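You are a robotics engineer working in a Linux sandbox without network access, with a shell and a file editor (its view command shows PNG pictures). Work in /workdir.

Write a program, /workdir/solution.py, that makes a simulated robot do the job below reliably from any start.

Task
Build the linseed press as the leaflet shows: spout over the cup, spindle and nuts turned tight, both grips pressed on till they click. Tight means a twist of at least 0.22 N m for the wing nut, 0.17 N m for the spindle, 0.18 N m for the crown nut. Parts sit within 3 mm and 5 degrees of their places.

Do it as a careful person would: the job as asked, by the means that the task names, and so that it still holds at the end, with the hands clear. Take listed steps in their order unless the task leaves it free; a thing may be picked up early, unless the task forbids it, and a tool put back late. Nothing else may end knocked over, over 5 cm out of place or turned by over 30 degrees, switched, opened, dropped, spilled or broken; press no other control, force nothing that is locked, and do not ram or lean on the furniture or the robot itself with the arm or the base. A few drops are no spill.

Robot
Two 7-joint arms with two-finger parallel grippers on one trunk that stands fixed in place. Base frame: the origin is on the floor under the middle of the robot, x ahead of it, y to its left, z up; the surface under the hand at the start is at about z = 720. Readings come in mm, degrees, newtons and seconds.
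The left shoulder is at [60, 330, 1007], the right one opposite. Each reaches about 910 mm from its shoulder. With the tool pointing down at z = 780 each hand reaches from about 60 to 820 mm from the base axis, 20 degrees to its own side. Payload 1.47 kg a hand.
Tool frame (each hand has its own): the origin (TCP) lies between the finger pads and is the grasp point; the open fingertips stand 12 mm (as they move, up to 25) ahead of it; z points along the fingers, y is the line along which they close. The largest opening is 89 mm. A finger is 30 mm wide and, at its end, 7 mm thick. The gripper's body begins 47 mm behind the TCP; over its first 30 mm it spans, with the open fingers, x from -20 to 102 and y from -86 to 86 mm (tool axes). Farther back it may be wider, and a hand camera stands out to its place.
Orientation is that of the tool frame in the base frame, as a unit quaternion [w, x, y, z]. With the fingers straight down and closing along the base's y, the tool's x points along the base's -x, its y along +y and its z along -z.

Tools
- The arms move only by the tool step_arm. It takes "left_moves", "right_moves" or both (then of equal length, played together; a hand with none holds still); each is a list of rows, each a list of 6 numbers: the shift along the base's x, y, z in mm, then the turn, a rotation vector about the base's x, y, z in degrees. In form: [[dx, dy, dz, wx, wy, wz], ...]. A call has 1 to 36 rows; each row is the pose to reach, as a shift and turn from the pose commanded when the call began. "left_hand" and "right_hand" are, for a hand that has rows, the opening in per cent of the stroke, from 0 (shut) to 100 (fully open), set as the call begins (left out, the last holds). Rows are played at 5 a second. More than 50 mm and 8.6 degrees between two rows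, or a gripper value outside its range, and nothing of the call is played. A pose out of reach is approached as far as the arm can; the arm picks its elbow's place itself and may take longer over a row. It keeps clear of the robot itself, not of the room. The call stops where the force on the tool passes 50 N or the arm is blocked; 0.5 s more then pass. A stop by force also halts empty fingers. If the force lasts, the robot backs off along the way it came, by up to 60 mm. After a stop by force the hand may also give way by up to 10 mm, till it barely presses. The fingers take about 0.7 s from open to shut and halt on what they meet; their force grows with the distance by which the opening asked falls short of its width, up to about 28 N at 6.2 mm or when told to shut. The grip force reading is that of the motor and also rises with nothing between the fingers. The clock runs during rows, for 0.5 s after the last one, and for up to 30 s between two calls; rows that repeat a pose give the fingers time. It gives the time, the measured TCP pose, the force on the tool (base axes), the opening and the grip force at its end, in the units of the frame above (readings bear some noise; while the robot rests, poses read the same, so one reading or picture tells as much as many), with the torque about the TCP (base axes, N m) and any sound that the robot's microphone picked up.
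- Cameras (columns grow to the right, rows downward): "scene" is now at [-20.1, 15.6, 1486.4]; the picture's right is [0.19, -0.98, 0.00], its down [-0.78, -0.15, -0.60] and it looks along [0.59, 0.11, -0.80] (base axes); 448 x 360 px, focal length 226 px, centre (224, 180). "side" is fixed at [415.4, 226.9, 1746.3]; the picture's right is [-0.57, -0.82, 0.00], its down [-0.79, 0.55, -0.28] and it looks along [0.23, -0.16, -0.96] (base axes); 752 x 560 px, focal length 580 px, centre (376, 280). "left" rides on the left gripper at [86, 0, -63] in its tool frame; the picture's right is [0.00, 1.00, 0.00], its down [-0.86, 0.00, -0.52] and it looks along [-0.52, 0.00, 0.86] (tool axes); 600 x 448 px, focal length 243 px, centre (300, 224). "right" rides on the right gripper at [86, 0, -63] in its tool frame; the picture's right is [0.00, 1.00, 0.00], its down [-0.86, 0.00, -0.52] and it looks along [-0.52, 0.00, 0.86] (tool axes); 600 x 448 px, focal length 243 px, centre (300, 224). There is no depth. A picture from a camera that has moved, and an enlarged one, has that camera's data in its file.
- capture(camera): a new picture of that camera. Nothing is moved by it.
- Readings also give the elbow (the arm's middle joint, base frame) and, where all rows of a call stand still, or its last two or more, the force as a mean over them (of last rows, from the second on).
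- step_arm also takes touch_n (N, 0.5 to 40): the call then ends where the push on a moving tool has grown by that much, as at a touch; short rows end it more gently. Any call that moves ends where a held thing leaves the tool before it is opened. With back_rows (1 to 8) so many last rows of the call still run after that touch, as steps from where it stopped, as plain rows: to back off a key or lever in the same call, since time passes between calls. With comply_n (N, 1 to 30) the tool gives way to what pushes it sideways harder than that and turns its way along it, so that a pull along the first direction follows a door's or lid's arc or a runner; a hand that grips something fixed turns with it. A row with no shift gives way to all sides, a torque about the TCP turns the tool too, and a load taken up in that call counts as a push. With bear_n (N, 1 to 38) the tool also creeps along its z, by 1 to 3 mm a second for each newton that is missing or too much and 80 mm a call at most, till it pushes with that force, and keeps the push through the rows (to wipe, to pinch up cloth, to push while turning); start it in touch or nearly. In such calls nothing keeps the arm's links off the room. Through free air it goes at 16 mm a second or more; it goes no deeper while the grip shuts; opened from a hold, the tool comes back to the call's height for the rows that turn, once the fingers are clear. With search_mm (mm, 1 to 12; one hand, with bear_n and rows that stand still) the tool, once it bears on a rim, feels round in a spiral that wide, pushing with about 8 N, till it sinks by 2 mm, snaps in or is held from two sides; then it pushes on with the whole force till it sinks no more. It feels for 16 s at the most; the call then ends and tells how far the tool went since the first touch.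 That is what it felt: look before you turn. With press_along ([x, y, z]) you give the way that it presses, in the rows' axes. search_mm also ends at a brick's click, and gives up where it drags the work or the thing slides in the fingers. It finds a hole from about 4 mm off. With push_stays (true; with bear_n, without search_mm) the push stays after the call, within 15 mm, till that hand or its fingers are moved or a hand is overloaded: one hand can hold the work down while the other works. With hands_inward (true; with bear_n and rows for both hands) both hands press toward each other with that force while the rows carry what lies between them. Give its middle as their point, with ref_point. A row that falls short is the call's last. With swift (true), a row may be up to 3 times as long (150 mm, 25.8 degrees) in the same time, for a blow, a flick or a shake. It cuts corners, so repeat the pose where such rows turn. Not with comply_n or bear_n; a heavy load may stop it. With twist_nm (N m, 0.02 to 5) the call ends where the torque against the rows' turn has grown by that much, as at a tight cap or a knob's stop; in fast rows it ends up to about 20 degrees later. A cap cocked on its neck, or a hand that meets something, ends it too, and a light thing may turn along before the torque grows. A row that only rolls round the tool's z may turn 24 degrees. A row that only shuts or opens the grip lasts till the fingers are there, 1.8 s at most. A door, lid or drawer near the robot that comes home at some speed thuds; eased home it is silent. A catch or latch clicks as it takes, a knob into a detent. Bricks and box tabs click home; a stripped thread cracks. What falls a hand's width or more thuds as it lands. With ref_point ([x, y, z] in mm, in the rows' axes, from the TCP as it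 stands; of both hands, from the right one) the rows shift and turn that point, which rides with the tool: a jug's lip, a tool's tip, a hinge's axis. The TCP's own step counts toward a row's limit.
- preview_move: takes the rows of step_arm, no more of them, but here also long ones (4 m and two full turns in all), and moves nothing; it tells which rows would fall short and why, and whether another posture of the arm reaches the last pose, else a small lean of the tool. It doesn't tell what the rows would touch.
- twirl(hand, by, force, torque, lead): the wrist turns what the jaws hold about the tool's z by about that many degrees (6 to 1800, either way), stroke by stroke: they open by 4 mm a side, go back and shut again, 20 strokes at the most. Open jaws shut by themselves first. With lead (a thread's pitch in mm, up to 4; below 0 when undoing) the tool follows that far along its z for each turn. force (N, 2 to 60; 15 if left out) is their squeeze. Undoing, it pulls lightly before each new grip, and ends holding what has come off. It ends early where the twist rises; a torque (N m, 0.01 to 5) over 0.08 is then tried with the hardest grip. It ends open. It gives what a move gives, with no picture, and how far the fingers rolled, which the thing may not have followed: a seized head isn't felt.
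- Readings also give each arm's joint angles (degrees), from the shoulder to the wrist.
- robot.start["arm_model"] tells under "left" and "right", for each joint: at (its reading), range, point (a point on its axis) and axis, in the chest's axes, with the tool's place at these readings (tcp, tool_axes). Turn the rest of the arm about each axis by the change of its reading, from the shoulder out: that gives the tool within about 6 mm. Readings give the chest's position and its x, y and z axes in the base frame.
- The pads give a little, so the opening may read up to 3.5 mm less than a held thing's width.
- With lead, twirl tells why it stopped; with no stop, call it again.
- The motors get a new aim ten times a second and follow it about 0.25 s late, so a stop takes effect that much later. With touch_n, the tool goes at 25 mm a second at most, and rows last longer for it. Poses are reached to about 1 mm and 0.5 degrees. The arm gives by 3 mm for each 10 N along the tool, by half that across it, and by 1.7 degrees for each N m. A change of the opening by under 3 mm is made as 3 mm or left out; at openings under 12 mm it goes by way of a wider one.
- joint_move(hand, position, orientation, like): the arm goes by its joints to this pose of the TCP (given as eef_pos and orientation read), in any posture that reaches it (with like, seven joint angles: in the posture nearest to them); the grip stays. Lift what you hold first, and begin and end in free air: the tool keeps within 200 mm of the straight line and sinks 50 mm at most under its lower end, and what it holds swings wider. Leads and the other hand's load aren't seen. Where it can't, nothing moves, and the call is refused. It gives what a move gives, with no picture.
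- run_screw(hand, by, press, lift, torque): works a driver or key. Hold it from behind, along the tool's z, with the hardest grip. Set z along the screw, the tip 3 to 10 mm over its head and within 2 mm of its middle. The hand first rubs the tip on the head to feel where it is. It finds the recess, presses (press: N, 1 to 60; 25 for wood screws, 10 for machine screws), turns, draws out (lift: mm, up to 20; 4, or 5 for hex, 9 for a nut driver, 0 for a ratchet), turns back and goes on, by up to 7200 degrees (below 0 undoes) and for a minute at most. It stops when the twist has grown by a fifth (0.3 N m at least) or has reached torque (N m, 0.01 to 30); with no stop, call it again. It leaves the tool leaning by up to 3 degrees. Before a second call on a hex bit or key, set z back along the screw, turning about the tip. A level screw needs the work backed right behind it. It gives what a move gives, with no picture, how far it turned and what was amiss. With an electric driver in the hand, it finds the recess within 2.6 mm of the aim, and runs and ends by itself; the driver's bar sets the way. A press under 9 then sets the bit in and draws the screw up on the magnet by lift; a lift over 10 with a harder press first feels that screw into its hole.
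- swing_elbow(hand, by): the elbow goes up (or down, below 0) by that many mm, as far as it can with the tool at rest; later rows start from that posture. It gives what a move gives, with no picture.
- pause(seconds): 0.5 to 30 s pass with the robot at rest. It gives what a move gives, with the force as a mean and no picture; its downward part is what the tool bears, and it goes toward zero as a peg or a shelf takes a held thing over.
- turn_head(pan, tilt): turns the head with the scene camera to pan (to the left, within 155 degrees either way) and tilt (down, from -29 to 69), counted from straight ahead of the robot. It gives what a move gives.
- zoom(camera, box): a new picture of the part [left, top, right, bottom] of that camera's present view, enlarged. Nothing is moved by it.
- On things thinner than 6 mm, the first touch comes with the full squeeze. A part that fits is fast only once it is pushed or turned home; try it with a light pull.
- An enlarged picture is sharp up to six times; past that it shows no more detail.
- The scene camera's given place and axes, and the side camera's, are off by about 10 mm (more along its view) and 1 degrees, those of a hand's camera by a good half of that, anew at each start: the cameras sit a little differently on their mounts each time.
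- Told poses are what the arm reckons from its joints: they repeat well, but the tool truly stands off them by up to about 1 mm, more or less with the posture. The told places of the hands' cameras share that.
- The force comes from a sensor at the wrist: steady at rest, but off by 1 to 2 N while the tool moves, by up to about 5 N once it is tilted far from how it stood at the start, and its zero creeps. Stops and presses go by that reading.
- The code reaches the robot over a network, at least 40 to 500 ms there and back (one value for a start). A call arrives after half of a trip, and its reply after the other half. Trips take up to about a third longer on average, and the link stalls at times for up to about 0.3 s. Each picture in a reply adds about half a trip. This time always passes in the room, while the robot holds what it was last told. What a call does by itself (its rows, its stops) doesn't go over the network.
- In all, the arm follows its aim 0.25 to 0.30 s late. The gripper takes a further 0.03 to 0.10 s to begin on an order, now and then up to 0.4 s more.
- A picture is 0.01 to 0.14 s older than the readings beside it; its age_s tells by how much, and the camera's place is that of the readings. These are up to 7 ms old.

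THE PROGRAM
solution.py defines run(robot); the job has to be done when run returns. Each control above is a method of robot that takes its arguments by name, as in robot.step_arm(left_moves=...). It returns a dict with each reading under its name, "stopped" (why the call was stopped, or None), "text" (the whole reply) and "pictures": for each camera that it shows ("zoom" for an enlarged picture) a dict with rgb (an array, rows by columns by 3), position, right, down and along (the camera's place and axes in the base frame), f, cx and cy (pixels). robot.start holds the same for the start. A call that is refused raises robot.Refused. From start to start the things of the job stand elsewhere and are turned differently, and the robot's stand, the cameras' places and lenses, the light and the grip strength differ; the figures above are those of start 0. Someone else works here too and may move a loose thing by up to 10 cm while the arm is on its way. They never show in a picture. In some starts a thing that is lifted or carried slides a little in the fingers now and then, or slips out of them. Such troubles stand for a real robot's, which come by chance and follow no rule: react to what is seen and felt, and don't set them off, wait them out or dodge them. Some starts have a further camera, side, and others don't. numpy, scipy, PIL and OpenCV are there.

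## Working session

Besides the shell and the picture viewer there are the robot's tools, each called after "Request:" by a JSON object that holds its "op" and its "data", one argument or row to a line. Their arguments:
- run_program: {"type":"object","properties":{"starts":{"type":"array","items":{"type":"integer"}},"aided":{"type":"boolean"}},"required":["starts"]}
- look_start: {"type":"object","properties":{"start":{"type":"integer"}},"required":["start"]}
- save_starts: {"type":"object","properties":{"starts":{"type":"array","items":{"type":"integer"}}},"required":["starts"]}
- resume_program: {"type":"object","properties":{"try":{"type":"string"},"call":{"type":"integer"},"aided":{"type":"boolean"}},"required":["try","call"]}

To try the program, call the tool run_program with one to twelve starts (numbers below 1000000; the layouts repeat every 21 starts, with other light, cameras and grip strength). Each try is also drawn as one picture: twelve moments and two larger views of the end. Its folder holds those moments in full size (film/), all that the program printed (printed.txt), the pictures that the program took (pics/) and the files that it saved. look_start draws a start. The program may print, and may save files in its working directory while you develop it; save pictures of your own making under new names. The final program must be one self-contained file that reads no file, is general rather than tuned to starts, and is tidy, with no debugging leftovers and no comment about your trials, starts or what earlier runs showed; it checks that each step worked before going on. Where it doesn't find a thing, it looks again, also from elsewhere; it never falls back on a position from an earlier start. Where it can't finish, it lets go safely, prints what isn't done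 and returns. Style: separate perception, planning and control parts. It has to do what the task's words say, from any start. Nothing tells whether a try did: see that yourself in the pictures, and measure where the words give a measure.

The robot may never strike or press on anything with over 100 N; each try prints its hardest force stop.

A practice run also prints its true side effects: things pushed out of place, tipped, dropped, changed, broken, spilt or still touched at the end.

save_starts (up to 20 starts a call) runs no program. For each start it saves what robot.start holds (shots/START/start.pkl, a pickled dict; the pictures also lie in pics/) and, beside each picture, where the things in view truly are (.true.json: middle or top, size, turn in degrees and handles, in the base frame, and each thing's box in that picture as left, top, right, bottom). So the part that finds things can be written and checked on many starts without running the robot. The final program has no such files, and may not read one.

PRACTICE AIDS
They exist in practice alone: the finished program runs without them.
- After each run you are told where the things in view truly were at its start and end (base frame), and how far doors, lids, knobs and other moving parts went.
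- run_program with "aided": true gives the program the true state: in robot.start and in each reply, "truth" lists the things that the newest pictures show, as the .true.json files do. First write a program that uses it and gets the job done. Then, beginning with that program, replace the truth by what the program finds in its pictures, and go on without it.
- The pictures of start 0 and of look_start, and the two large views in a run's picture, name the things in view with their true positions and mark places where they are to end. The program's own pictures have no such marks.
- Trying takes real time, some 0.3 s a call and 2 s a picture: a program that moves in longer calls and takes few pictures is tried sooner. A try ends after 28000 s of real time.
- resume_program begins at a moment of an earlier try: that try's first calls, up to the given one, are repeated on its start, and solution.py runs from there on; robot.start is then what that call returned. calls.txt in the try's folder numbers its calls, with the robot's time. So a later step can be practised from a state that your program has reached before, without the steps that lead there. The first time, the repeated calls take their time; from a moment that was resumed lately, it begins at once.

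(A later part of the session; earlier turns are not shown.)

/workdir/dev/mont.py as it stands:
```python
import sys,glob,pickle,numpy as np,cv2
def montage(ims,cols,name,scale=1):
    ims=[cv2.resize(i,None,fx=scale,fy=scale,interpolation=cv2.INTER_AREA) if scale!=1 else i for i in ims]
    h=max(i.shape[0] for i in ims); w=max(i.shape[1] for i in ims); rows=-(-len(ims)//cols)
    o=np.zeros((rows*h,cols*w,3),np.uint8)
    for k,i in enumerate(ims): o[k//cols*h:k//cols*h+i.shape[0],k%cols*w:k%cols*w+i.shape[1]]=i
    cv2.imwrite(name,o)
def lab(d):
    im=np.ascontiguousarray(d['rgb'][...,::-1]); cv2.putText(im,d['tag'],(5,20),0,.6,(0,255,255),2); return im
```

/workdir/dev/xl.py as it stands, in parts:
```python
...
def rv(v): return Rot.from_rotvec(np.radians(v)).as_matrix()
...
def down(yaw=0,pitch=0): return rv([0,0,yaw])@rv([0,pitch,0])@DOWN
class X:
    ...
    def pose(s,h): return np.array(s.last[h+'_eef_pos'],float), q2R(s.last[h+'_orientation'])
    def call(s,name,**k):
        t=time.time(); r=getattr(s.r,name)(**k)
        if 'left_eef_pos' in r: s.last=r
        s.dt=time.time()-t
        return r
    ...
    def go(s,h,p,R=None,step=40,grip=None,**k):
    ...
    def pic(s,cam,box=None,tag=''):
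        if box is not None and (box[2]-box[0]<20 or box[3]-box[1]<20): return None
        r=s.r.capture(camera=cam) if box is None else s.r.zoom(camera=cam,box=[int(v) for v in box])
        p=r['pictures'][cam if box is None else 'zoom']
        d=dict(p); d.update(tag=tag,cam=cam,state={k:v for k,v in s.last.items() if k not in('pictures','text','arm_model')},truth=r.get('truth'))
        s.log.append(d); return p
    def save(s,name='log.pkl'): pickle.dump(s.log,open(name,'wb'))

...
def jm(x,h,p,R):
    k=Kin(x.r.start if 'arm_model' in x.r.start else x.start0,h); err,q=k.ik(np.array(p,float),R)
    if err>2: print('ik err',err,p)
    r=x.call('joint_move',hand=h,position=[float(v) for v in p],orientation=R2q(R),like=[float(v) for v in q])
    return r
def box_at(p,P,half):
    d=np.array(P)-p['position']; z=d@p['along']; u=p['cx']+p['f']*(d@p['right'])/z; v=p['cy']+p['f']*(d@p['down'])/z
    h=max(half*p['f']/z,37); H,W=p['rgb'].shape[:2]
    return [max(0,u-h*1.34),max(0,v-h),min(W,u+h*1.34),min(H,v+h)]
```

View /tmp/a.png

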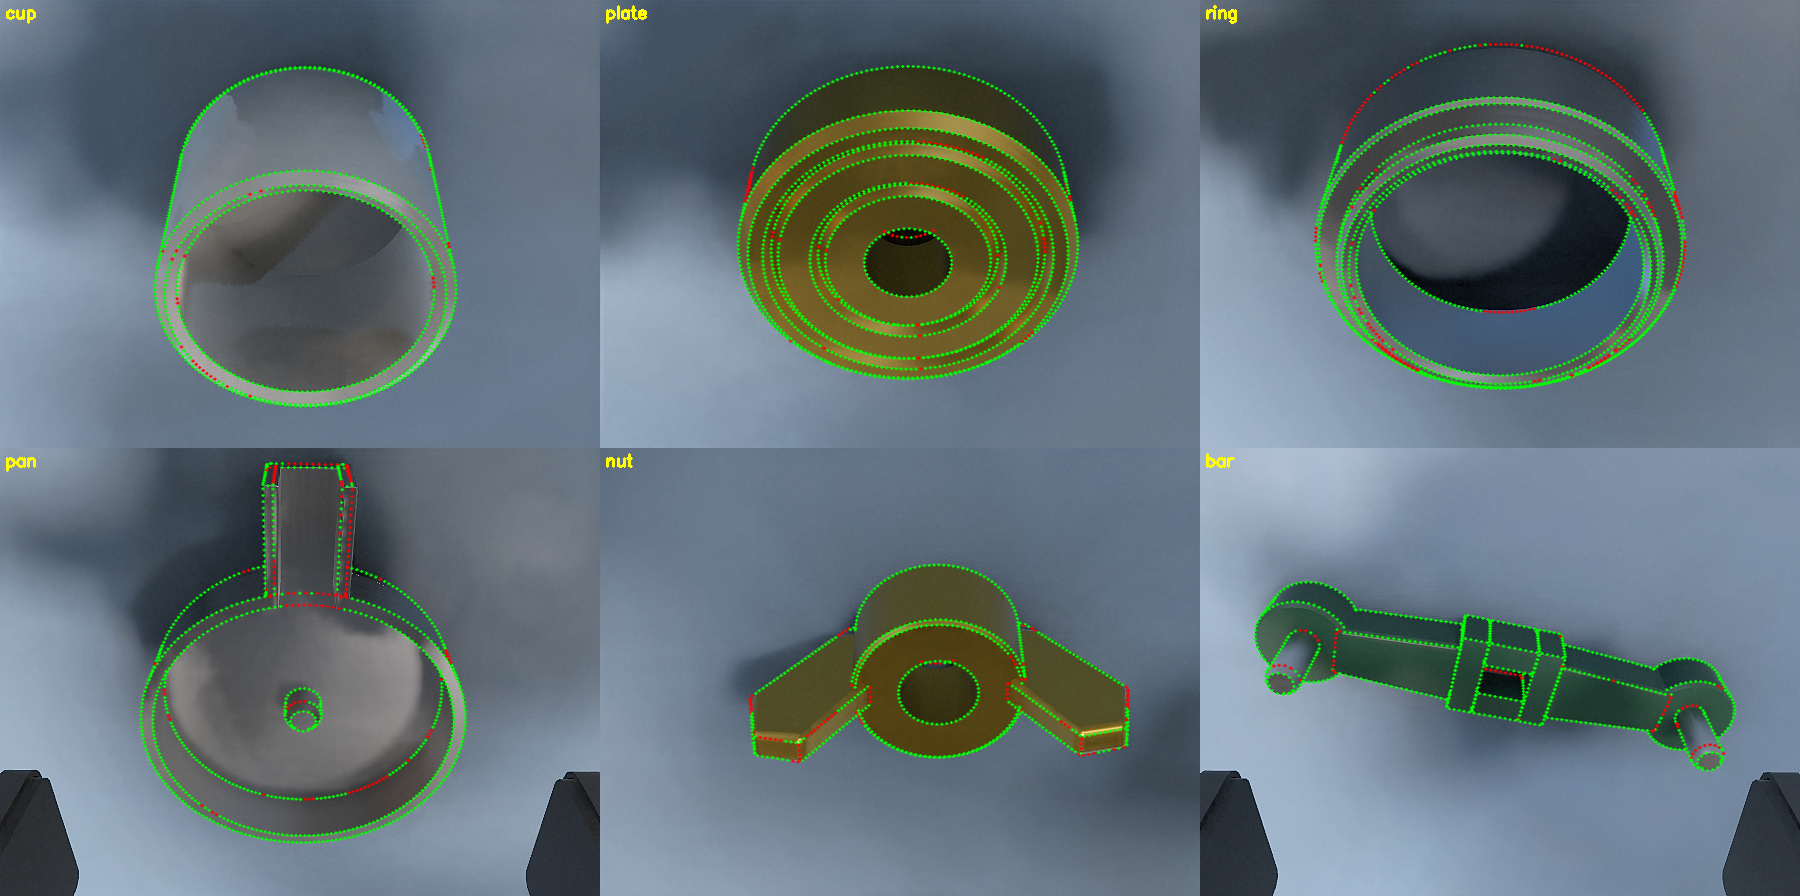

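```bash
cd /workdir; cat > /tmp/e4.py <<'EOF'
def run(robot):
    x=X(robot)
    CAM=np.array([86,0,-63.])
    def campose(c,az=0):
        R=down(180+az)@rv([0,31.1,0]); return np.array(c)-R@CAM,R
    for h,sg in (('left',1),('right',-1)):
        p,R=x.pose(h); x.go(h,[p[0],p[1],1080])
    for cx in (760,470):
      for h,sg in (('left',1),('right',-1)):
        p,R=campose([cx,250*sg,1170]); jm(x,h,p,R); print(h,x.last[h+'_joint angles'],x.last['t'])
      for h in ('left','right'):
        x.pic(h,None,tag=f'full {h} {cx}')
        for i in (0,1):
            for j in (0,1): x.pic(h,[100+200*i,55+149*j,300+200*i,204+149*j],tag=f'tile {h} {cx}')
    for g in (100,55,12):
        x.call('step_arm',left_moves=[[0]*6]*2,right_moves=[[0]*6]*2,left_hand=g,right_hand=g)
        for h in ('left','right'):
            if g==100:
                x.pic(h,[30,270,268,448],tag=f'fing {h} {g}'); x.pic(h,[332,270,570,448],tag=f'fing {h} {g}')
            elif g==55:
                x.pic(h,[70,260,322,448],tag=f'fing {h} {g}'); x.pic(h,[278,260,530,448],tag=f'fing {h} {g}')
            else: x.pic(h,[168,251,432,448],tag=f'fing {h} {g}')
    x.save()
EOF
cat dev/xl.py /tmp/e4.py > solution.py
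```

```text
(no output)
```

Request:
{"op": "run_program", "data": {
  "starts": [0],
  "aided": true
}}

```text
start 0: the program ran to its end; ended at 19 s after 39 calls; force stops 0; side effects: none; picture: runs/010_start0/film.png
truly, at the start (base frame, mm): press base middle [603.0, 36.0, 811.0], turned -90.0 degrees; catch cup middle [485.0, 421.0, 736.0], turned 159.0 degrees; drip pan middle [717.0, 446.0, 729.0], turned 99.0 degrees; drain plate middle [526.0, 345.0, 726.0], turned 82.0 degrees; cage ring middle [651.0, 297.0, 731.0], turned -98.0 degrees; cage ring middle [774.0, 86.0, 731.0], turned -46.0 degrees; cage ring middle [765.0, 173.0, 731.0], turned -89.0 degrees; linseed puck middle [771.0, 0.0, 732.0], turned -164.0 degrees; press piston middle [819.0, -68.0, 738.0], turned 173.0 degrees; crosshead middle [665.0, -177.0, 732.0], turned -90.0 degrees; pillar middle [727.0, -110.0, 794.0], turned -90.0 degrees; thick washer middle [463.0, -198.0, 723.0], turned 54.0 degrees; pillar middle [727.0, -230.0, 794.0], turned -90.0 degrees; thick washer middle [485.0, -59.0, 723.0], turned 74.0 degrees; turning bar middle [377.0, 82.0, 734.0], turned 39.0 degrees; wing nut middle [422.0, -39.0, 730.0], turned 55.0 degrees
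truly, at the end (base frame, mm): press base middle [603.0, 36.0, 811.0], turned -90.0 degrees; catch cup middle [485.0, 421.0, 736.0], turned 159.0 degrees; drip pan middle [717.0, 446.0, 729.0], turned 99.0 degrees; drain plate middle [526.0, 345.0, 726.0], turned 82.0 degrees; cage ring middle [651.0, 297.0, 731.0], turned -98.0 degrees; cage ring middle [774.0, 86.0, 731.0], turned -46.0 degrees; cage ring middle [765.0, 173.0, 731.0], turned -89.0 degrees; linseed puck middle [771.0, 0.0, 732.0], turned -164.0 degrees; press piston middle [819.0, -68.0, 738.0], turned 173.0 degrees; crosshead middle [665.0, -177.0, 732.0], turned -90.0 degrees; pillar middle [727.0, -110.0, 794.0], turned -90.0 degrees; thick washer middle [463.0, -198.0, 723.0], turned 54.0 degrees; pillar middle [727.0, -230.0, 794.0], turned -90.0 degrees; thick washer middle [485.0, -59.0, 723.0], turned 74.0 degrees; turning bar middle [377.0, 82.0, 734.0], turned 39.0 degrees; wing nut middle [422.0, -39.0, 730.0], turned 55.0 degrees
left [8.4, 14.2, -0.7, 93.9, -5.6, 41.2, 11.2] 5.5
right [7.5, 14.2, 0.4, 94.1, -6.4, 41.0, 11.6] 9.2
left [15.0, -43.4, 0.7, 147.8, -10.3, 45.9, 21.0] 12.0
right [15.2, -43.5, 0.8, 147.9, -10.8, 45.9, 21.3] 13.9
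```

```bash
cd /workdir; python3 - <<'EOF'
import sys; sys.path.insert(0,'/workdir/dev')
from mont import *
f=sorted(glob.glob('/workdir/runs/*/log.pkl'))[-1]; print(f)
L=pickle.load(open(f,'rb'))
def g(d,ga):
    im=lab(d); return (255*(im/255.)**ga).astype(np.uint8)
montage([g(d,1) for d in L if d['tag'].startswith('full')][:2]+[g(d,.45) for d in L if d['tag'].startswith('fing left') and 1][:4]+[g(d,.45) for d in L if d['tag'].endswith(' 12')]+[g(L[2],1)],3,'/tmp/a.png')
EOF
```

```text
/workdir/runs/010_start0/log.pkl
```

View /tmp/a.png

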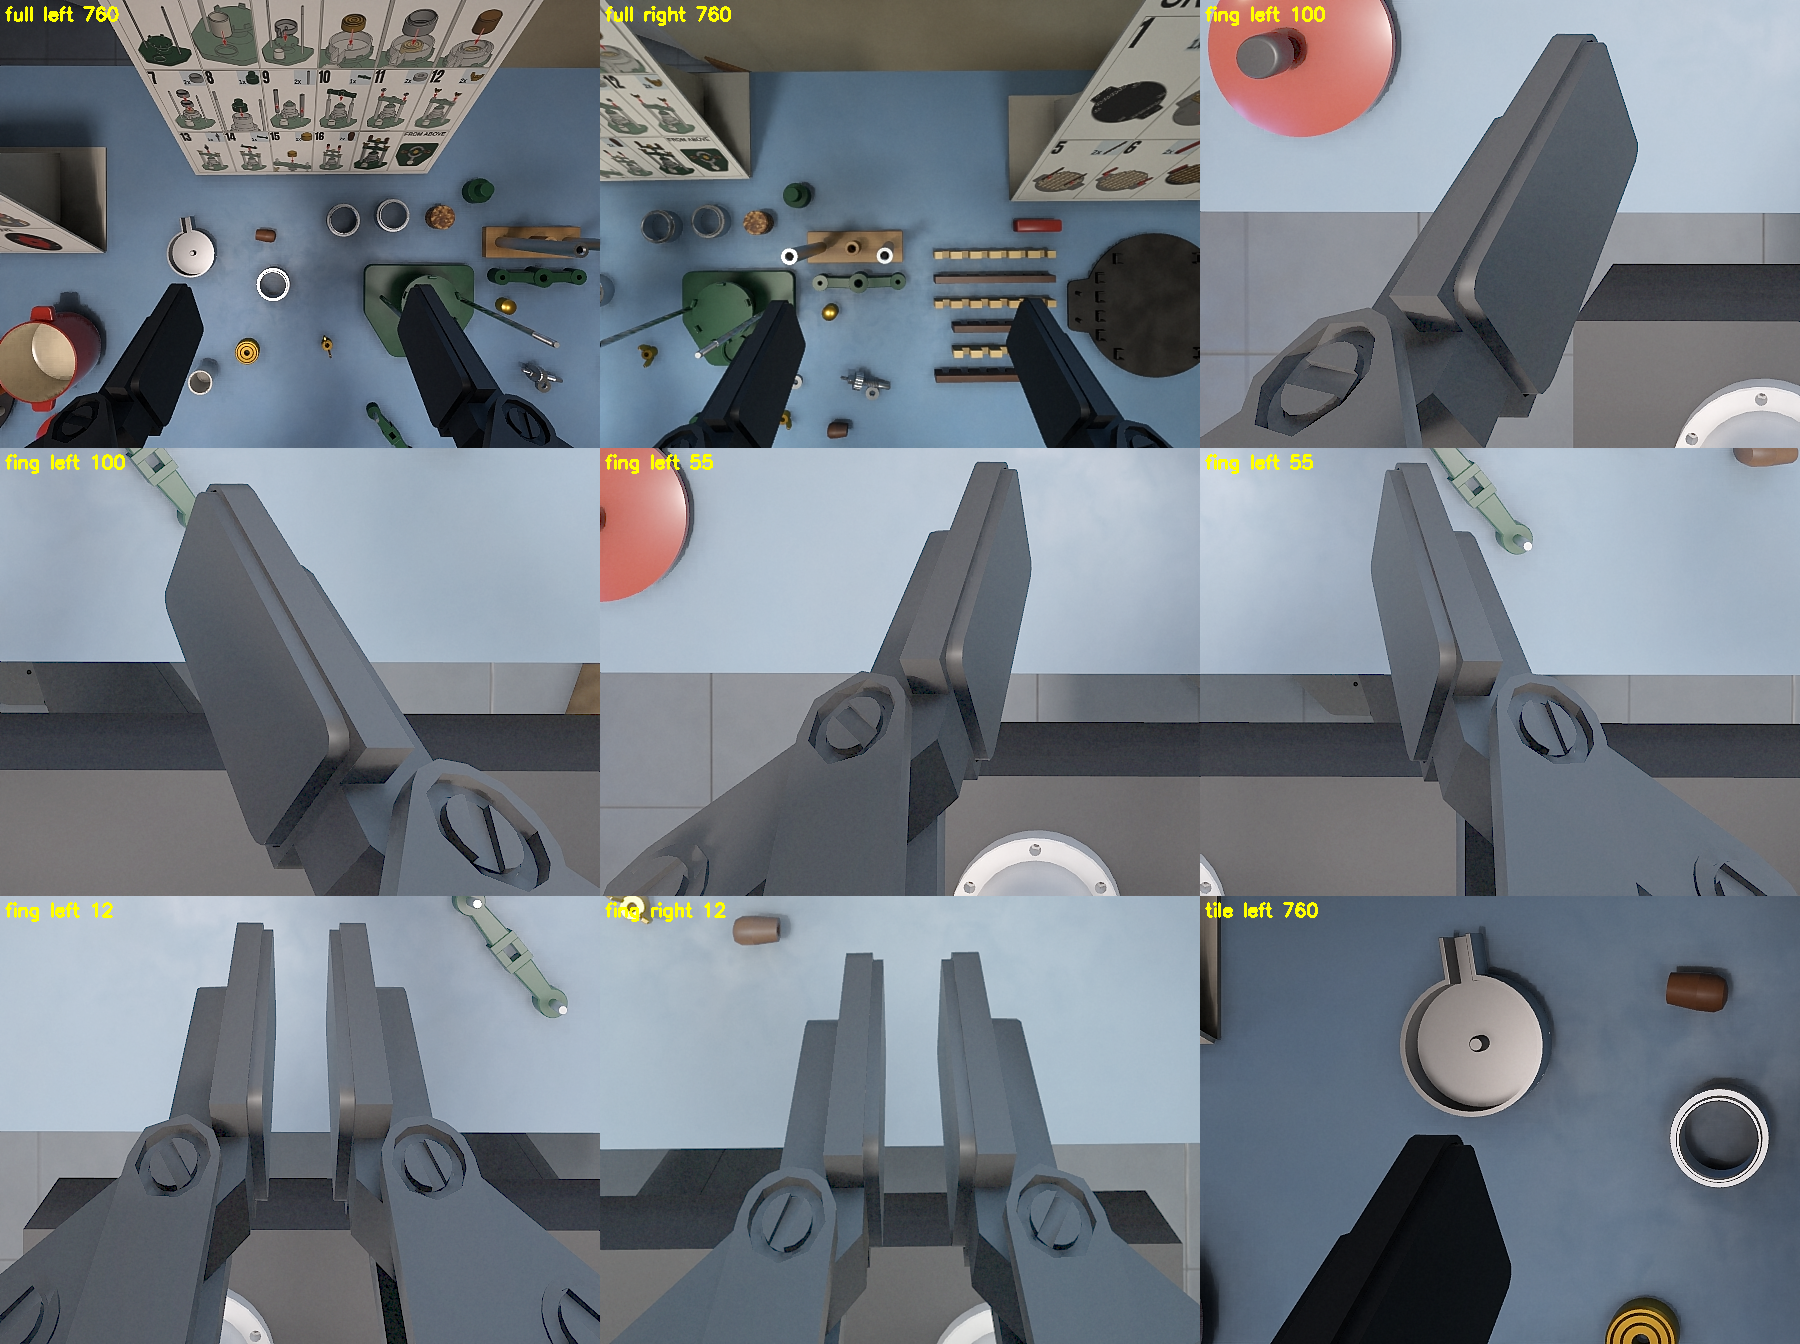

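```bash
cd /workdir; cat > /tmp/e4.py <<'EOF'
CAM=np.array([86,0,-63.]); CR=np.array([[0,1,0],[-.8556,0,-.5176],[-.5176,0,.8556]])
def nomcam(x,h):
    p,R=x.pose(h); return dict(position=p+R@CAM,right=R@CR[0],down=R@CR[1],along=R@CR[2],f=242.9,cx=300,cy=224,rgb=np.zeros((448,600)))
def run(robot):
    x=X(robot)
    def campose(c,az=0,pitch=18):
        R=down(180+az)@rv([0,pitch,0]); return np.array(c)-R@CAM,R
    for h,sg in (('left',1),('right',-1)):
        p,R=x.pose(h); x.go(h,[p[0],p[1],1080])
    for cx in (440,750):
      for h,sg in (('left',1),('right',-1)):
        p,R=campose([cx,240*sg,1170]); jm(x,h,p,R)
      for h in ('left','right'):
        x.pic(h,None,tag=f'full {h} {cx}')
        for i in (0,1):
            for j in (0,1): x.pic(h,[100+200*i,10+149*j,300+200*i,159+149*j],tag=f'tile {h} {cx}')
    for g in (100,55,12):
        x.call('step_arm',left_moves=[[0]*6]*2,right_moves=[[0]*6]*2,left_hand=g,right_hand=g)
        for h in ('left','right'):
            if g==100:
                x.pic(h,[70,265,290,429],tag=f'fing {h} {g}'); x.pic(h,[310,265,530,429],tag=f'fing {h} {g}')
            elif g==55:
                x.pic(h,[140,250,340,399],tag=f'fing {h} {g}'); x.pic(h,[260,250,460,399],tag=f'fing {h} {g}')
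            else: x.pic(h,[200,245,400,394],tag=f'fing {h} {g}')
    x.call('step_arm',left_moves=[[0]*6]*2,right_moves=[[0]*6]*2,left_hand=100,right_hand=100)
    b=[t for t in robot.start['truth'] if t['name']=='press base'][0]; P=np.array(b['centre']); P[2]=760
    if abs(b['yaw']+90)<10:
      for h,sg in (('left',1),('right',-1)):
        jm(x,'right' if h=='left' else 'left',[400,-400*sg,1080],down(180))
        az=np.degrees(np.arctan2(P[1]-330*sg,P[0]-60))
        for i,(yw,pi,dx,dy,z) in enumerate([(180,0,0,0,950),(180,25,-70,60,980),(180,20,-50,-60,1020),(90,0,0,0,960),(270,0,0,0,960),(40,0,-40,0,1000)]):
            R=down(az+yw)@rv([0,pi,0]); T=np.r_[P[:2]+(rv([0,0,az])@[dx,dy,0])[:2],z]
            if i==0: jm(x,h,T,R)
            else: x.go(h,T,R)
            x.call('pause',seconds=.5)
            x.pic(h,box_at(nomcam(x,h),P,110),tag=f'base {h} {i}')
        x.go(h,T+[0,0,60])
    x.save()
EOF
cat dev/xl.py /tmp/e4.py > solution.py
```

```text
(no output)
```

Request:
{"op": "run_program", "data": {
  "starts": [0,1,2,3,4,5,6,7,11,12],
  "aided": true
}}

```text
start 0: the program ran to its end; ended at 77 s after 80 calls; force stops 0; side effects: none; picture: runs/011_start0/film.png
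truly, at the start (base frame, mm): press base middle [603.0, 36.0, 811.0], turned -90.0 degrees; catch cup middle [485.0, 421.0, 736.0], turned 159.0 degrees; drip pan middle [717.0, 446.0, 729.0], turned 99.0 degrees; drain plate middle [526.0, 345.0, 726.0], turned 82.0 degrees; cage ring middle [651.0, 297.0, 731.0], turned -98.0 degrees; cage ring middle [774.0, 86.0, 731.0], turned -46.0 degrees; cage ring middle [765.0, 173.0, 731.0], turned -89.0 degrees; linseed puck middle [771.0, 0.0, 732.0], turned -164.0 degrees; press piston middle [819.0, -68.0, 738.0], turned 173.0 degrees; crosshead middle [665.0, -177.0, 732.0], turned -90.0 degrees; pillar middle [727.0, -110.0, 794.0], turned -90.0 degrees; thick washer middle [463.0, -198.0, 723.0], turned 54.0 degrees; pillar middle [727.0, -230.0, 794.0], turned -90.0 degrees; thick washer middle [485.0, -59.0, 723.0], turned 74.0 degrees; turning bar middle [377.0, 82.0, 734.0], turned 39.0 degrees; wing nut middle [422.0, -39.0, 730.0], turned 55.0 degrees
truly, at the end (base frame, mm): press base middle [603.0, 36.0, 811.0], turned -90.0 degrees; catch cup middle [485.0, 421.0, 736.0], turned 159.0 degrees; drip pan middle [717.0, 446.0, 729.0], turned 99.0 degrees; drain plate middle [526.0, 345.0, 726.0], turned 82.0 degrees; cage ring middle [651.0, 297.0, 731.0], turned -98.0 degrees; cage ring middle [774.0, 86.0, 731.0], turned -46.0 degrees; cage ring middle [765.0, 173.0, 731.0], turned -89.0 degrees; linseed puck middle [771.0, 0.0, 732.0], turned -164.0 degrees; press piston middle [819.0, -68.0, 738.0], turned 173.0 degrees; crosshead middle [665.0, -177.0, 732.0], turned -90.0 degrees; pillar middle [727.0, -110.0, 794.0], turned -90.0 degrees; thick washer middle [463.0, -198.0, 723.0], turned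 54.0 degrees; pillar middle [727.0, -230.0, 794.0], turned -90.0 degrees; thick washer middle [485.0, -59.0, 723.0], turned 74.0 degrees; turning bar middle [377.0, 82.0, 734.0], turned 39.0 degrees; wing nut middle [422.0, -39.0, 730.0], turned 55.0 degrees

start 1: the program ran to its end; ended at 83 s after 80 calls; force stops 0; side effects: none; picture: runs/011_start1/film.png
truly, at the start (base frame, mm): press base middle [537.0, 45.0, 811.0], turned -90.0 degrees; catch cup middle [362.0, 160.0, 736.0], turned 12.0 degrees; drip pan middle [708.0, 242.0, 729.0], turned -80.0 degrees; drain plate middle [320.0, 56.0, 726.0], turned 164.0 degrees; cage ring middle [298.0, 271.0, 731.0], turned -78.0 degrees; cage ring middle [535.0, 227.0, 731.0], turned 134.0 degrees; cage ring middle [468.0, 320.0, 731.0], turned -9.0 degrees; linseed puck middle [774.0, -48.0, 732.0], turned -65.0 degrees; press piston middle [755.0, -270.0, 738.0], turned 156.0 degrees; crosshead middle [678.0, 50.0, 732.0], turned 102.0 degrees; pillar middle [685.0, -83.0, 794.0], turned -92.0 degrees; thick washer middle [516.0, -193.0, 723.0], turned -180.0 degrees; pillar middle [681.0, -203.0, 794.0], turned -92.0 degrees; thick washer middle [363.0, -100.0, 723.0], turned 84.0 degrees; turning bar middle [588.0, -163.0, 734.0], turned 75.0 degrees; wing nut middle [371.0, -248.0, 730.0], turned -30.0 degrees
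truly, at the end (base frame, mm): press base middle [537.0, 45.0, 811.0], turned -90.0 degrees; catch cup middle [362.0, 160.0, 736.0], turned 12.0 degrees; drip pan middle [708.0, 242.0, 729.0], turned -80.0 degrees; drain plate middle [320.0, 56.0, 726.0], turned 164.0 degrees; cage ring middle [298.0, 271.0, 731.0], turned -78.0 degrees; cage ring middle [535.0, 227.0, 731.0], turned 134.0 degrees; cage ring middle [468.0, 320.0, 731.0], turned -9.0 degrees; linseed puck middle [774.0, -48.0, 732.0], turned -65.0 degrees; press piston middle [755.0, -270.0, 738.0], turned 156.0 degrees; crosshead middle [678.0, 50.0, 732.0], turned 102.0 degrees; pillar middle [685.0, -83.0, 794.0], turned -92.0 degrees; thick washer middle [516.0, -193.0, 723.0], turned -180.0 degrees; pillar middle [681.0, -203.0, 794.0], turned -92.0 degrees; thick washer middle [363.0, -100.0, 723.0], turned 84.0 degrees; turning bar middle [588.0, -163.0, 734.0], turned 75.0 degrees; wing nut middle [371.0, -248.0, 730.0], turned -30.0 degrees

start 2: the program ran to its end; ended at 90 s after 80 calls; force stops 0; side effects: none; picture: runs/011_start2/film.png
truly, at the start (base frame, mm): press base middle [620.0, 23.0, 811.0], turned -88.0 degrees; catch cup middle [397.0, -22.0, 736.0], turned 139.0 degrees; drip pan middle [575.0, 204.0, 729.0], turned -125.0 degrees; drain plate middle [509.0, 385.0, 726.0], turned 171.0 degrees; cage ring middle [724.0, 203.0, 731.0], turned 148.0 degrees; cage ring middle [618.0, 345.0, 731.0], turned 165.0 degrees; cage ring middle [440.0, 156.0, 731.0], turned 53.0 degrees; linseed puck middle [771.0, 0.0, 732.0], turned 88.0 degrees; press piston middle [532.0, -167.0, 738.0], turned -97.0 degrees; crosshead middle [616.0, -233.0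, 732.0], turned -95.0 degrees; pillar middle [709.0, -139.0, 794.0], turned -89.0 degrees; thick washer middle [519.0, -260.0, 723.0], turned -101.0 degrees; pillar middle [711.0, -259.0, 794.0], turned -89.0 degrees; thick washer middle [427.0, -154.0, 723.0], turned -87.0 degrees; turning bar middle [867.0, -228.0, 734.0], turned -160.0 degrees; wing nut middle [306.0, -128.0, 730.0], turned -34.0 degrees
truly, at the end (base frame, mm): press base middle [620.0, 23.0, 811.0], turned -88.0 degrees; catch cup middle [397.0, -22.0, 736.0], turned 139.0 degrees; drip pan middle [575.0, 204.0, 729.0], turned -125.0 degrees; drain plate middle [509.0, 385.0, 726.0], turned 171.0 degrees; cage ring middle [724.0, 203.0, 731.0], turned 148.0 degrees; cage ring middle [618.0, 345.0, 731.0], turned 165.0 degrees; cage ring middle [440.0, 156.0, 731.0], turned 53.0 degrees; linseed puck middle [771.0, 0.0, 732.0], turned 88.0 degrees; press piston middle [532.0, -167.0, 738.0], turned -97.0 degrees; crosshead middle [616.0, -233.0, 732.0], turned -95.0 degrees; pillar middle [709.0, -139.0, 794.0], turned -89.0 degrees; thick washer middle [519.0, -260.0, 723.0], turned -101.0 degrees; pillar middle [711.0, -259.0, 794.0], turned -89.0 degrees; thick washer middle [427.0, -154.0, 723.0], turned -87.0 degrees; turning bar middle [867.0, -228.0, 734.0], turned -160.0 degrees; wing nut middle [306.0, -128.0, 730.0], turned -34.0 degrees

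start 3: the program ran to its end; ended at 116 s after 80 calls; force stops 0; side effects: none; picture: runs/011_start3/film.png
truly, at the start (base frame, mm): press base middle [601.0, -105.0, 811.0], turned -91.0 degrees; catch cup middle [565.0, 248.0, 736.0], turned -87.0 degrees; drip pan middle [750.0, 67.0, 729.0], turned -71.0 degrees; drain plate middle [507.0, 155.0, 726.0], turned 6.0 degrees; cage ring middle [414.0, 138.0, 731.0], turned -124.0 degrees; cage ring middle [762.0, -37.0, 731.0], turned -95.0 degrees; cage ring middle [668.0, 189.0, 731.0], turned -43.0 degrees; linseed puck middle [789.0, -156.0, 732.0], turned -167.0 degrees; press piston middle [438.0, -42.0, 738.0], turned -46.0 degrees; crosshead middle [649.0, -322.0, 732.0], turned -88.0 degrees; pillar middle [734.0, -272.0, 794.0], turned -94.0 degrees; thick washer middle [370.0, -429.0, 723.0], turned -92.0 degrees; pillar middle [727.0, -392.0, 794.0], turned -94.0 degrees; thick washer middle [519.0, -239.0, 723.0], turned 6.0 degrees; turning bar middle [533.0, -323.0, 734.0], turned -168.0 degrees; wing nut middle [419.0, -129.0, 730.0], turned -98.0 degrees
truly, at the end (base frame, mm): press base middle [601.0, -105.0, 811.0], turned -91.0 degrees; catch cup middle [565.0, 248.0, 736.0], turned -87.0 degrees; drip pan middle [750.0, 67.0, 729.0], turned -71.0 degrees; drain plate middle [507.0, 155.0, 726.0], turned 6.0 degrees; cage ring middle [414.0, 138.0, 731.0], turned -124.0 degrees; cage ring middle [762.0, -37.0, 731.0], turned -95.0 degrees; cage ring middle [668.0, 189.0, 731.0], turned -43.0 degrees; linseed puck middle [789.0, -156.0, 732.0], turned -167.0 degrees; press piston middle [438.0, -42.0, 738.0], turned -46.0 degrees; crosshead middle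 [649.0, -322.0, 732.0], turned -88.0 degrees; pillar middle [734.0, -272.0, 794.0], turned -94.0 degrees; thick washer middle [370.0, -429.0, 723.0], turned -92.0 degrees; pillar middle [727.0, -392.0, 794.0], turned -94.0 degrees; thick washer middle [519.0, -239.0, 723.0], turned 6.0 degrees; turning bar middle [533.0, -323.0, 734.0], turned -168.0 degrees; wing nut middle [419.0, -129.0, 730.0], turned -98.0 degrees

start 4: the program ran to its end; ended at 110 s after 80 calls; force stops 0; side effects: none; picture: runs/011_start4/film.png
truly, at the start (base frame, mm): press base middle [537.0, -55.0, 811.0], turned -90.0 degrees; catch cup middle [335.0, 260.0, 736.0], turned -119.0 degrees; drip pan middle [701.0, 10.0, 729.0], turned 96.0 degrees; drain plate middle [252.0, 193.0, 726.0], turned -63.0 degrees; cage ring middle [463.0, 167.0, 731.0], turned 78.0 degrees; cage ring middle [340.0, 108.0, 731.0], turned -49.0 degrees; cage ring middle [639.0, 122.0, 731.0], turned -72.0 degrees; linseed puck middle [728.0, 188.0, 732.0], turned 170.0 degrees; press piston middle [398.0, -70.0, 738.0], turned 136.0 degrees; crosshead middle [354.0, -199.0, 732.0], turned -104.0 degrees; pillar middle [684.0, -221.0, 794.0], turned -93.0 degrees; thick washer middle [536.0, -338.0, 723.0], turned -82.0 degrees; pillar middle [677.0, -341.0, 794.0], turned -93.0 degrees; thick washer middle [686.0, -88.0, 723.0], turned -127.0 degrees; turning bar middle [477.0, -246.0, 734.0], turned 30.0 degrees; wing nut middle [418.0, -321.0, 730.0], turned 12.0 degrees
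truly, at the end (base frame, mm): press base middle [537.0, -55.0, 811.0], turned -90.0 degrees; catch cup middle [335.0, 260.0, 736.0], turned -119.0 degrees; drip pan middle [701.0, 10.0, 729.0], turned 96.0 degrees; drain plate middle [252.0, 193.0, 726.0], turned -63.0 degrees; cage ring middle [463.0, 167.0, 731.0], turned 78.0 degrees; cage ring middle [340.0, 108.0, 731.0], turned -49.0 degrees; cage ring middle [639.0, 122.0, 731.0], turned -72.0 degrees; linseed puck middle [728.0, 188.0, 732.0], turned 170.0 degrees; press piston middle [398.0, -70.0, 738.0], turned 136.0 degrees; crosshead middle [354.0, -199.0, 732.0], turned -104.0 degrees; pillar middle [684.0, -221.0, 794.0], turned -93.0 degrees; thick washer middle [536.0, -338.0, 723.0], turned -82.0 degrees; pillar middle [677.0, -341.0, 794.0], turned -93.0 degrees; thick washer middle [686.0, -88.0, 723.0], turned -127.0 degrees; turning bar middle [477.0, -246.0, 734.0], turned 30.0 degrees; wing nut middle [418.0, -321.0, 730.0], turned 12.0 degrees

start 5: the program ran to its end; ended at 105 s after 80 calls; force stops 0; side effects: none; picture: runs/011_start5/film.png
truly, at the start (base frame, mm): press base middle [569.0, 43.0, 811.0], turned -91.0 degrees; catch cup middle [450.0, 272.0, 736.0], turned -147.0 degrees; drip pan middle [741.0, 189.0, 729.0], turned 174.0 degrees; drain plate middle [700.0, 390.0, 726.0], turned -176.0 degrees; cage ring middle [326.0, 230.0, 731.0], turned 92.0 degrees; cage ring middle [614.0, 244.0, 731.0], turned 67.0 degrees; cage ring middle [665.0, 467.0, 731.0], turned 167.0 degrees; linseed puck middle [517.0, 191.0, 732.0], turned 81.0 degrees; press piston middle [379.0, -215.0, 738.0], turned 125.0 degrees; crosshead middle [594.0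, -212.0, 732.0], turned -50.0 degrees; pillar middle [710.0, -129.0, 794.0], turned -82.0 degrees; thick washer middle [648.0, -107.0, 723.0], turned 63.0 degrees; pillar middle [727.0, -247.0, 794.0], turned -82.0 degrees; thick washer middle [447.0, -99.0, 723.0], turned 20.0 degrees; turning bar middle [451.0, 26.0, 734.0], turned 90.0 degrees; wing nut middle [459.0, -199.0, 730.0], turned 141.0 degrees
truly, at the end (base frame, mm): press base middle [569.0, 43.0, 811.0], turned -91.0 degrees; catch cup middle [450.0, 272.0, 736.0], turned -147.0 degrees; drip pan middle [741.0, 189.0, 729.0], turned 174.0 degrees; drain plate middle [700.0, 390.0, 726.0], turned -176.0 degrees; cage ring middle [326.0, 230.0, 731.0], turned 92.0 degrees; cage ring middle [614.0, 244.0, 731.0], turned 67.0 degrees; cage ring middle [665.0, 467.0, 731.0], turned 167.0 degrees; linseed puck middle [517.0, 191.0, 732.0], turned 81.0 degrees; press piston middle [379.0, -215.0, 738.0], turned 125.0 degrees; crosshead middle [594.0, -212.0, 732.0], turned -50.0 degrees; pillar middle [710.0, -129.0, 794.0], turned -82.0 degrees; thick washer middle [648.0, -107.0, 723.0], turned 63.0 degrees; pillar middle [727.0, -247.0, 794.0], turned -82.0 degrees; thick washer middle [447.0, -99.0, 723.0], turned 20.0 degrees; turning bar middle [451.0, 26.0, 734.0], turned 90.0 degrees; wing nut middle [459.0, -199.0, 730.0], turned 141.0 degrees

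start 6: the program ran to its end; ended at 86 s after 80 calls; force stops 0; side effects: none; picture: runs/011_start6/film.png
truly, at the start (base frame, mm): press base middle [600.0, -39.0, 811.0], turned -93.0 degrees; catch cup middle [568.0, 198.0, 736.0], turned 138.0 degrees; drip pan middle [757.0, 150.0, 729.0], turned 30.0 degrees; drain plate middle [492.0, 274.0, 726.0], turned 106.0 degrees; cage ring middle [411.0, 326.0, 731.0], turned -64.0 degrees; cage ring middle [684.0, 305.0, 731.0], turned -79.0 degrees; cage ring middle [786.0, -26.0, 731.0], turned 25.0 degrees; linseed puck middle [713.0, -193.0, 732.0], turned 2.0 degrees; press piston middle [502.0, -328.0, 738.0], turned -14.0 degrees; crosshead middle [916.0, -244.0, 732.0], turned 112.0 degrees; pillar middle [648.0, -193.0, 794.0], turned -91.0 degrees; thick washer middle [565.0, -374.0, 723.0], turned -154.0 degrees; pillar middle [645.0, -313.0, 794.0], turned -91.0 degrees; thick washer middle [477.0, -58.0, 723.0], turned 97.0 degrees; turning bar middle [579.0, -262.0, 734.0], turned -84.0 degrees; wing nut middle [364.0, -40.0, 730.0], turned -142.0 degrees
truly, at the end (base frame, mm): press base middle [600.0, -39.0, 811.0], turned -93.0 degrees; catch cup middle [568.0, 198.0, 736.0], turned 138.0 degrees; drip pan middle [757.0, 150.0, 729.0], turned 30.0 degrees; drain plate middle [492.0, 274.0, 726.0], turned 106.0 degrees; cage ring middle [411.0, 326.0, 731.0], turned -64.0 degrees; cage ring middle [684.0, 305.0, 731.0], turned -79.0 degrees; cage ring middle [786.0, -26.0, 731.0], turned 25.0 degrees; linseed puck middle [713.0, -193.0, 732.0], turned 2.0 degrees; press piston middle [502.0, -328.0, 738.0], turned -14.0 degrees; crosshead middle [916.0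, -244.0, 732.0], turned 112.0 degrees; pillar middle [648.0, -193.0, 794.0], turned -91.0 degrees; thick washer middle [565.0, -374.0, 723.0], turned -154.0 degrees; pillar middle [645.0, -313.0, 794.0], turned -91.0 degrees; thick washer middle [477.0, -58.0, 723.0], turned 97.0 degrees; turning bar middle [579.0, -262.0, 734.0], turned -84.0 degrees; wing nut middle [364.0, -40.0, 730.0], turned -142.0 degrees

start 7: the program ran to its end; ended at 92 s after 80 calls; force stops 0; side effects: none; picture: runs/011_start7/film.png
truly, at the start (base frame, mm): press base middle [575.0, 43.0, 811.0], turned -88.0 degrees; catch cup middle [405.0, -20.0, 736.0], turned 126.0 degrees; drip pan middle [778.0, 198.0, 729.0], turned 21.0 degrees; drain plate middle [564.0, 205.0, 726.0], turned -153.0 degrees; cage ring middle [523.0, 313.0, 731.0], turned -63.0 degrees; cage ring middle [409.0, 405.0, 731.0], turned 179.0 degrees; cage ring middle [640.0, 278.0, 731.0], turned 99.0 degrees; linseed puck middle [750.0, 23.0, 732.0], turned -18.0 degrees; press piston middle [505.0, -182.0, 738.0], turned 74.0 degrees; crosshead middle [371.0, -272.0, 732.0], turned 103.0 degrees; pillar middle [747.0, -68.0, 794.0], turned -99.0 degrees; thick washer middle [433.0, 66.0, 723.0], turned 179.0 degrees; pillar middle [727.0, -187.0, 794.0], turned -100.0 degrees; thick washer middle [474.0, -108.0, 723.0], turned -27.0 degrees; turning bar middle [597.0, -208.0, 734.0], turned 95.0 degrees; wing nut middle [724.0, -258.0, 730.0], turned 44.0 degrees
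truly, at the end (base frame, mm): press base middle [575.0, 43.0, 811.0], turned -88.0 degrees; catch cup middle [405.0, -20.0, 736.0], turned 126.0 degrees; drip pan middle [778.0, 198.0, 729.0], turned 21.0 degrees; drain plate middle [564.0, 205.0, 726.0], turned -153.0 degrees; cage ring middle [523.0, 313.0, 731.0], turned -63.0 degrees; cage ring middle [409.0, 405.0, 731.0], turned 179.0 degrees; cage ring middle [640.0, 278.0, 731.0], turned 99.0 degrees; linseed puck middle [750.0, 23.0, 732.0], turned -18.0 degrees; press piston middle [505.0, -182.0, 738.0], turned 74.0 degrees; crosshead middle [371.0, -272.0, 732.0], turned 103.0 degrees; pillar middle [747.0, -68.0, 794.0], turned -99.0 degrees; thick washer middle [433.0, 66.0, 723.0], turned 179.0 degrees; pillar middle [727.0, -187.0, 794.0], turned -100.0 degrees; thick washer middle [474.0, -108.0, 723.0], turned -27.0 degrees; turning bar middle [597.0, -208.0, 734.0], turned 95.0 degrees; wing nut middle [724.0, -258.0, 730.0], turned 44.0 degrees

start 11: the program ran to its end; ended at 42 s after 40 calls; force stops 0; side effects: none; picture: runs/011_start11/film.png
truly, at the start (base frame, mm): press base middle [580.0, -19.0, 811.0], turned 170.0 degrees; catch cup middle [756.0, 158.0, 736.0], turned 18.0 degrees; drip pan middle [896.0, -154.0, 729.0], turned -86.0 degrees; drain plate middle [382.0, 105.0, 726.0], turned 96.0 degrees; cage ring middle [615.0, 331.0, 731.0], turned -94.0 degrees; cage ring middle [754.0, -88.0, 731.0], turned 153.0 degrees; cage ring middle [701.0, 247.0, 731.0], turned 86.0 degrees; linseed puck middle [530.0, 197.0, 732.0], turned -173.0 degrees; press piston middle [418.0, -250.0, 738.0], turned 67.0 degrees; crosshead middle [652.0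, -217.0, 732.0], turned -84.0 degrees; pillar middle [738.0, -231.0, 794.0], turned -96.0 degrees; thick washer middle [629.0, -378.0, 723.0], turned -36.0 degrees; pillar middle [727.0, -350.0, 794.0], turned -96.0 degrees; thick washer middle [511.0, -217.0, 723.0], turned 21.0 degrees; turning bar middle [343.0, -364.0, 734.0], turned 107.0 degrees; wing nut middle [916.0, -259.0, 730.0], turned 133.0 degrees
truly, at the end (base frame, mm): press base middle [580.0, -19.0, 811.0], turned 170.0 degrees; catch cup middle [756.0, 158.0, 736.0], turned 18.0 degrees; drip pan middle [896.0, -154.0, 729.0], turned -86.0 degrees; drain plate middle [382.0, 105.0, 726.0], turned 96.0 degrees; cage ring middle [615.0, 331.0, 731.0], turned -94.0 degrees; cage ring middle [754.0, -88.0, 731.0], turned 153.0 degrees; cage ring middle [701.0, 247.0, 731.0], turned 86.0 degrees; linseed puck middle [530.0, 197.0, 732.0], turned -173.0 degrees; press piston middle [418.0, -250.0, 738.0], turned 67.0 degrees; crosshead middle [652.0, -217.0, 732.0], turned -84.0 degrees; pillar middle [738.0, -231.0, 794.0], turned -96.0 degrees; thick washer middle [629.0, -378.0, 723.0], turned -36.0 degrees; pillar middle [727.0, -350.0, 794.0], turned -96.0 degrees; thick washer middle [511.0, -217.0, 723.0], turned 21.0 degrees; turning bar middle [343.0, -364.0, 734.0], turned 107.0 degrees; wing nut middle [916.0, -259.0, 730.0], turned 133.0 degrees

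start 12: the program ran to its end; ended at 43 s after 40 calls; force stops 0; side effects: none; picture: runs/011_start12/film.png
truly, at the start (base frame, mm): press base middle [704.0, -153.0, 811.0], turned -175.0 degrees; catch cup middle [462.0, 69.0, 736.0], turned -151.0 degrees; drip pan middle [722.0, 60.0, 729.0], turned -143.0 degrees; drain plate middle [360.0, 151.0, 726.0], turned -49.0 degrees; cage ring middle [365.0, -86.0, 731.0], turned 73.0 degrees; cage ring middle [756.0, 249.0, 731.0], turned 57.0 degrees; cage ring middle [479.0, -97.0, 731.0], turned -88.0 degrees; linseed puck middle [527.0, -1.0, 732.0], turned 80.0 degrees; press piston middle [371.0, -280.0, 738.0], turned -65.0 degrees; crosshead middle [653.0, -404.0, 732.0], turned -90.0 degrees; pillar middle [720.0, -336.0, 794.0], turned -91.0 degrees; thick washer middle [449.0, -436.0, 723.0], turned -84.0 degrees; pillar middle [719.0, -456.0, 794.0], turned -91.0 degrees; thick washer middle [479.0, -173.0, 723.0], turned -165.0 degrees; turning bar middle [570.0, -398.0, 734.0], turned 88.0 degrees; wing nut middle [507.0, -311.0, 730.0], turned -166.0 degrees
truly, at the end (base frame, mm): press base middle [704.0, -153.0, 811.0], turned -175.0 degrees; catch cup middle [462.0, 69.0, 736.0], turned -151.0 degrees; drip pan middle [722.0, 60.0, 729.0], turned -143.0 degrees; drain plate middle [360.0, 151.0, 726.0], turned -49.0 degrees; cage ring middle [365.0, -86.0, 731.0], turned 73.0 degrees; cage ring middle [756.0, 249.0, 731.0], turned 57.0 degrees; cage ring middle [479.0, -97.0, 731.0], turned -88.0 degrees; linseed puck middle [527.0, -1.0, 732.0], turned 80.0 degrees; press piston middle [371.0, -280.0, 738.0], turned -65.0 degrees; crosshead middle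 [653.0, -404.0, 732.0], turned -90.0 degrees; pillar middle [720.0, -336.0, 794.0], turned -91.0 degrees; thick washer middle [449.0, -436.0, 723.0], turned -84.0 degrees; pillar middle [719.0, -456.0, 794.0], turned -91.0 degrees; thick washer middle [479.0, -173.0, 723.0], turned -165.0 degrees; turning bar middle [570.0, -398.0, 734.0], turned 88.0 degrees; wing nut middle [507.0, -311.0, 730.0], turned -166.0 degrees
```

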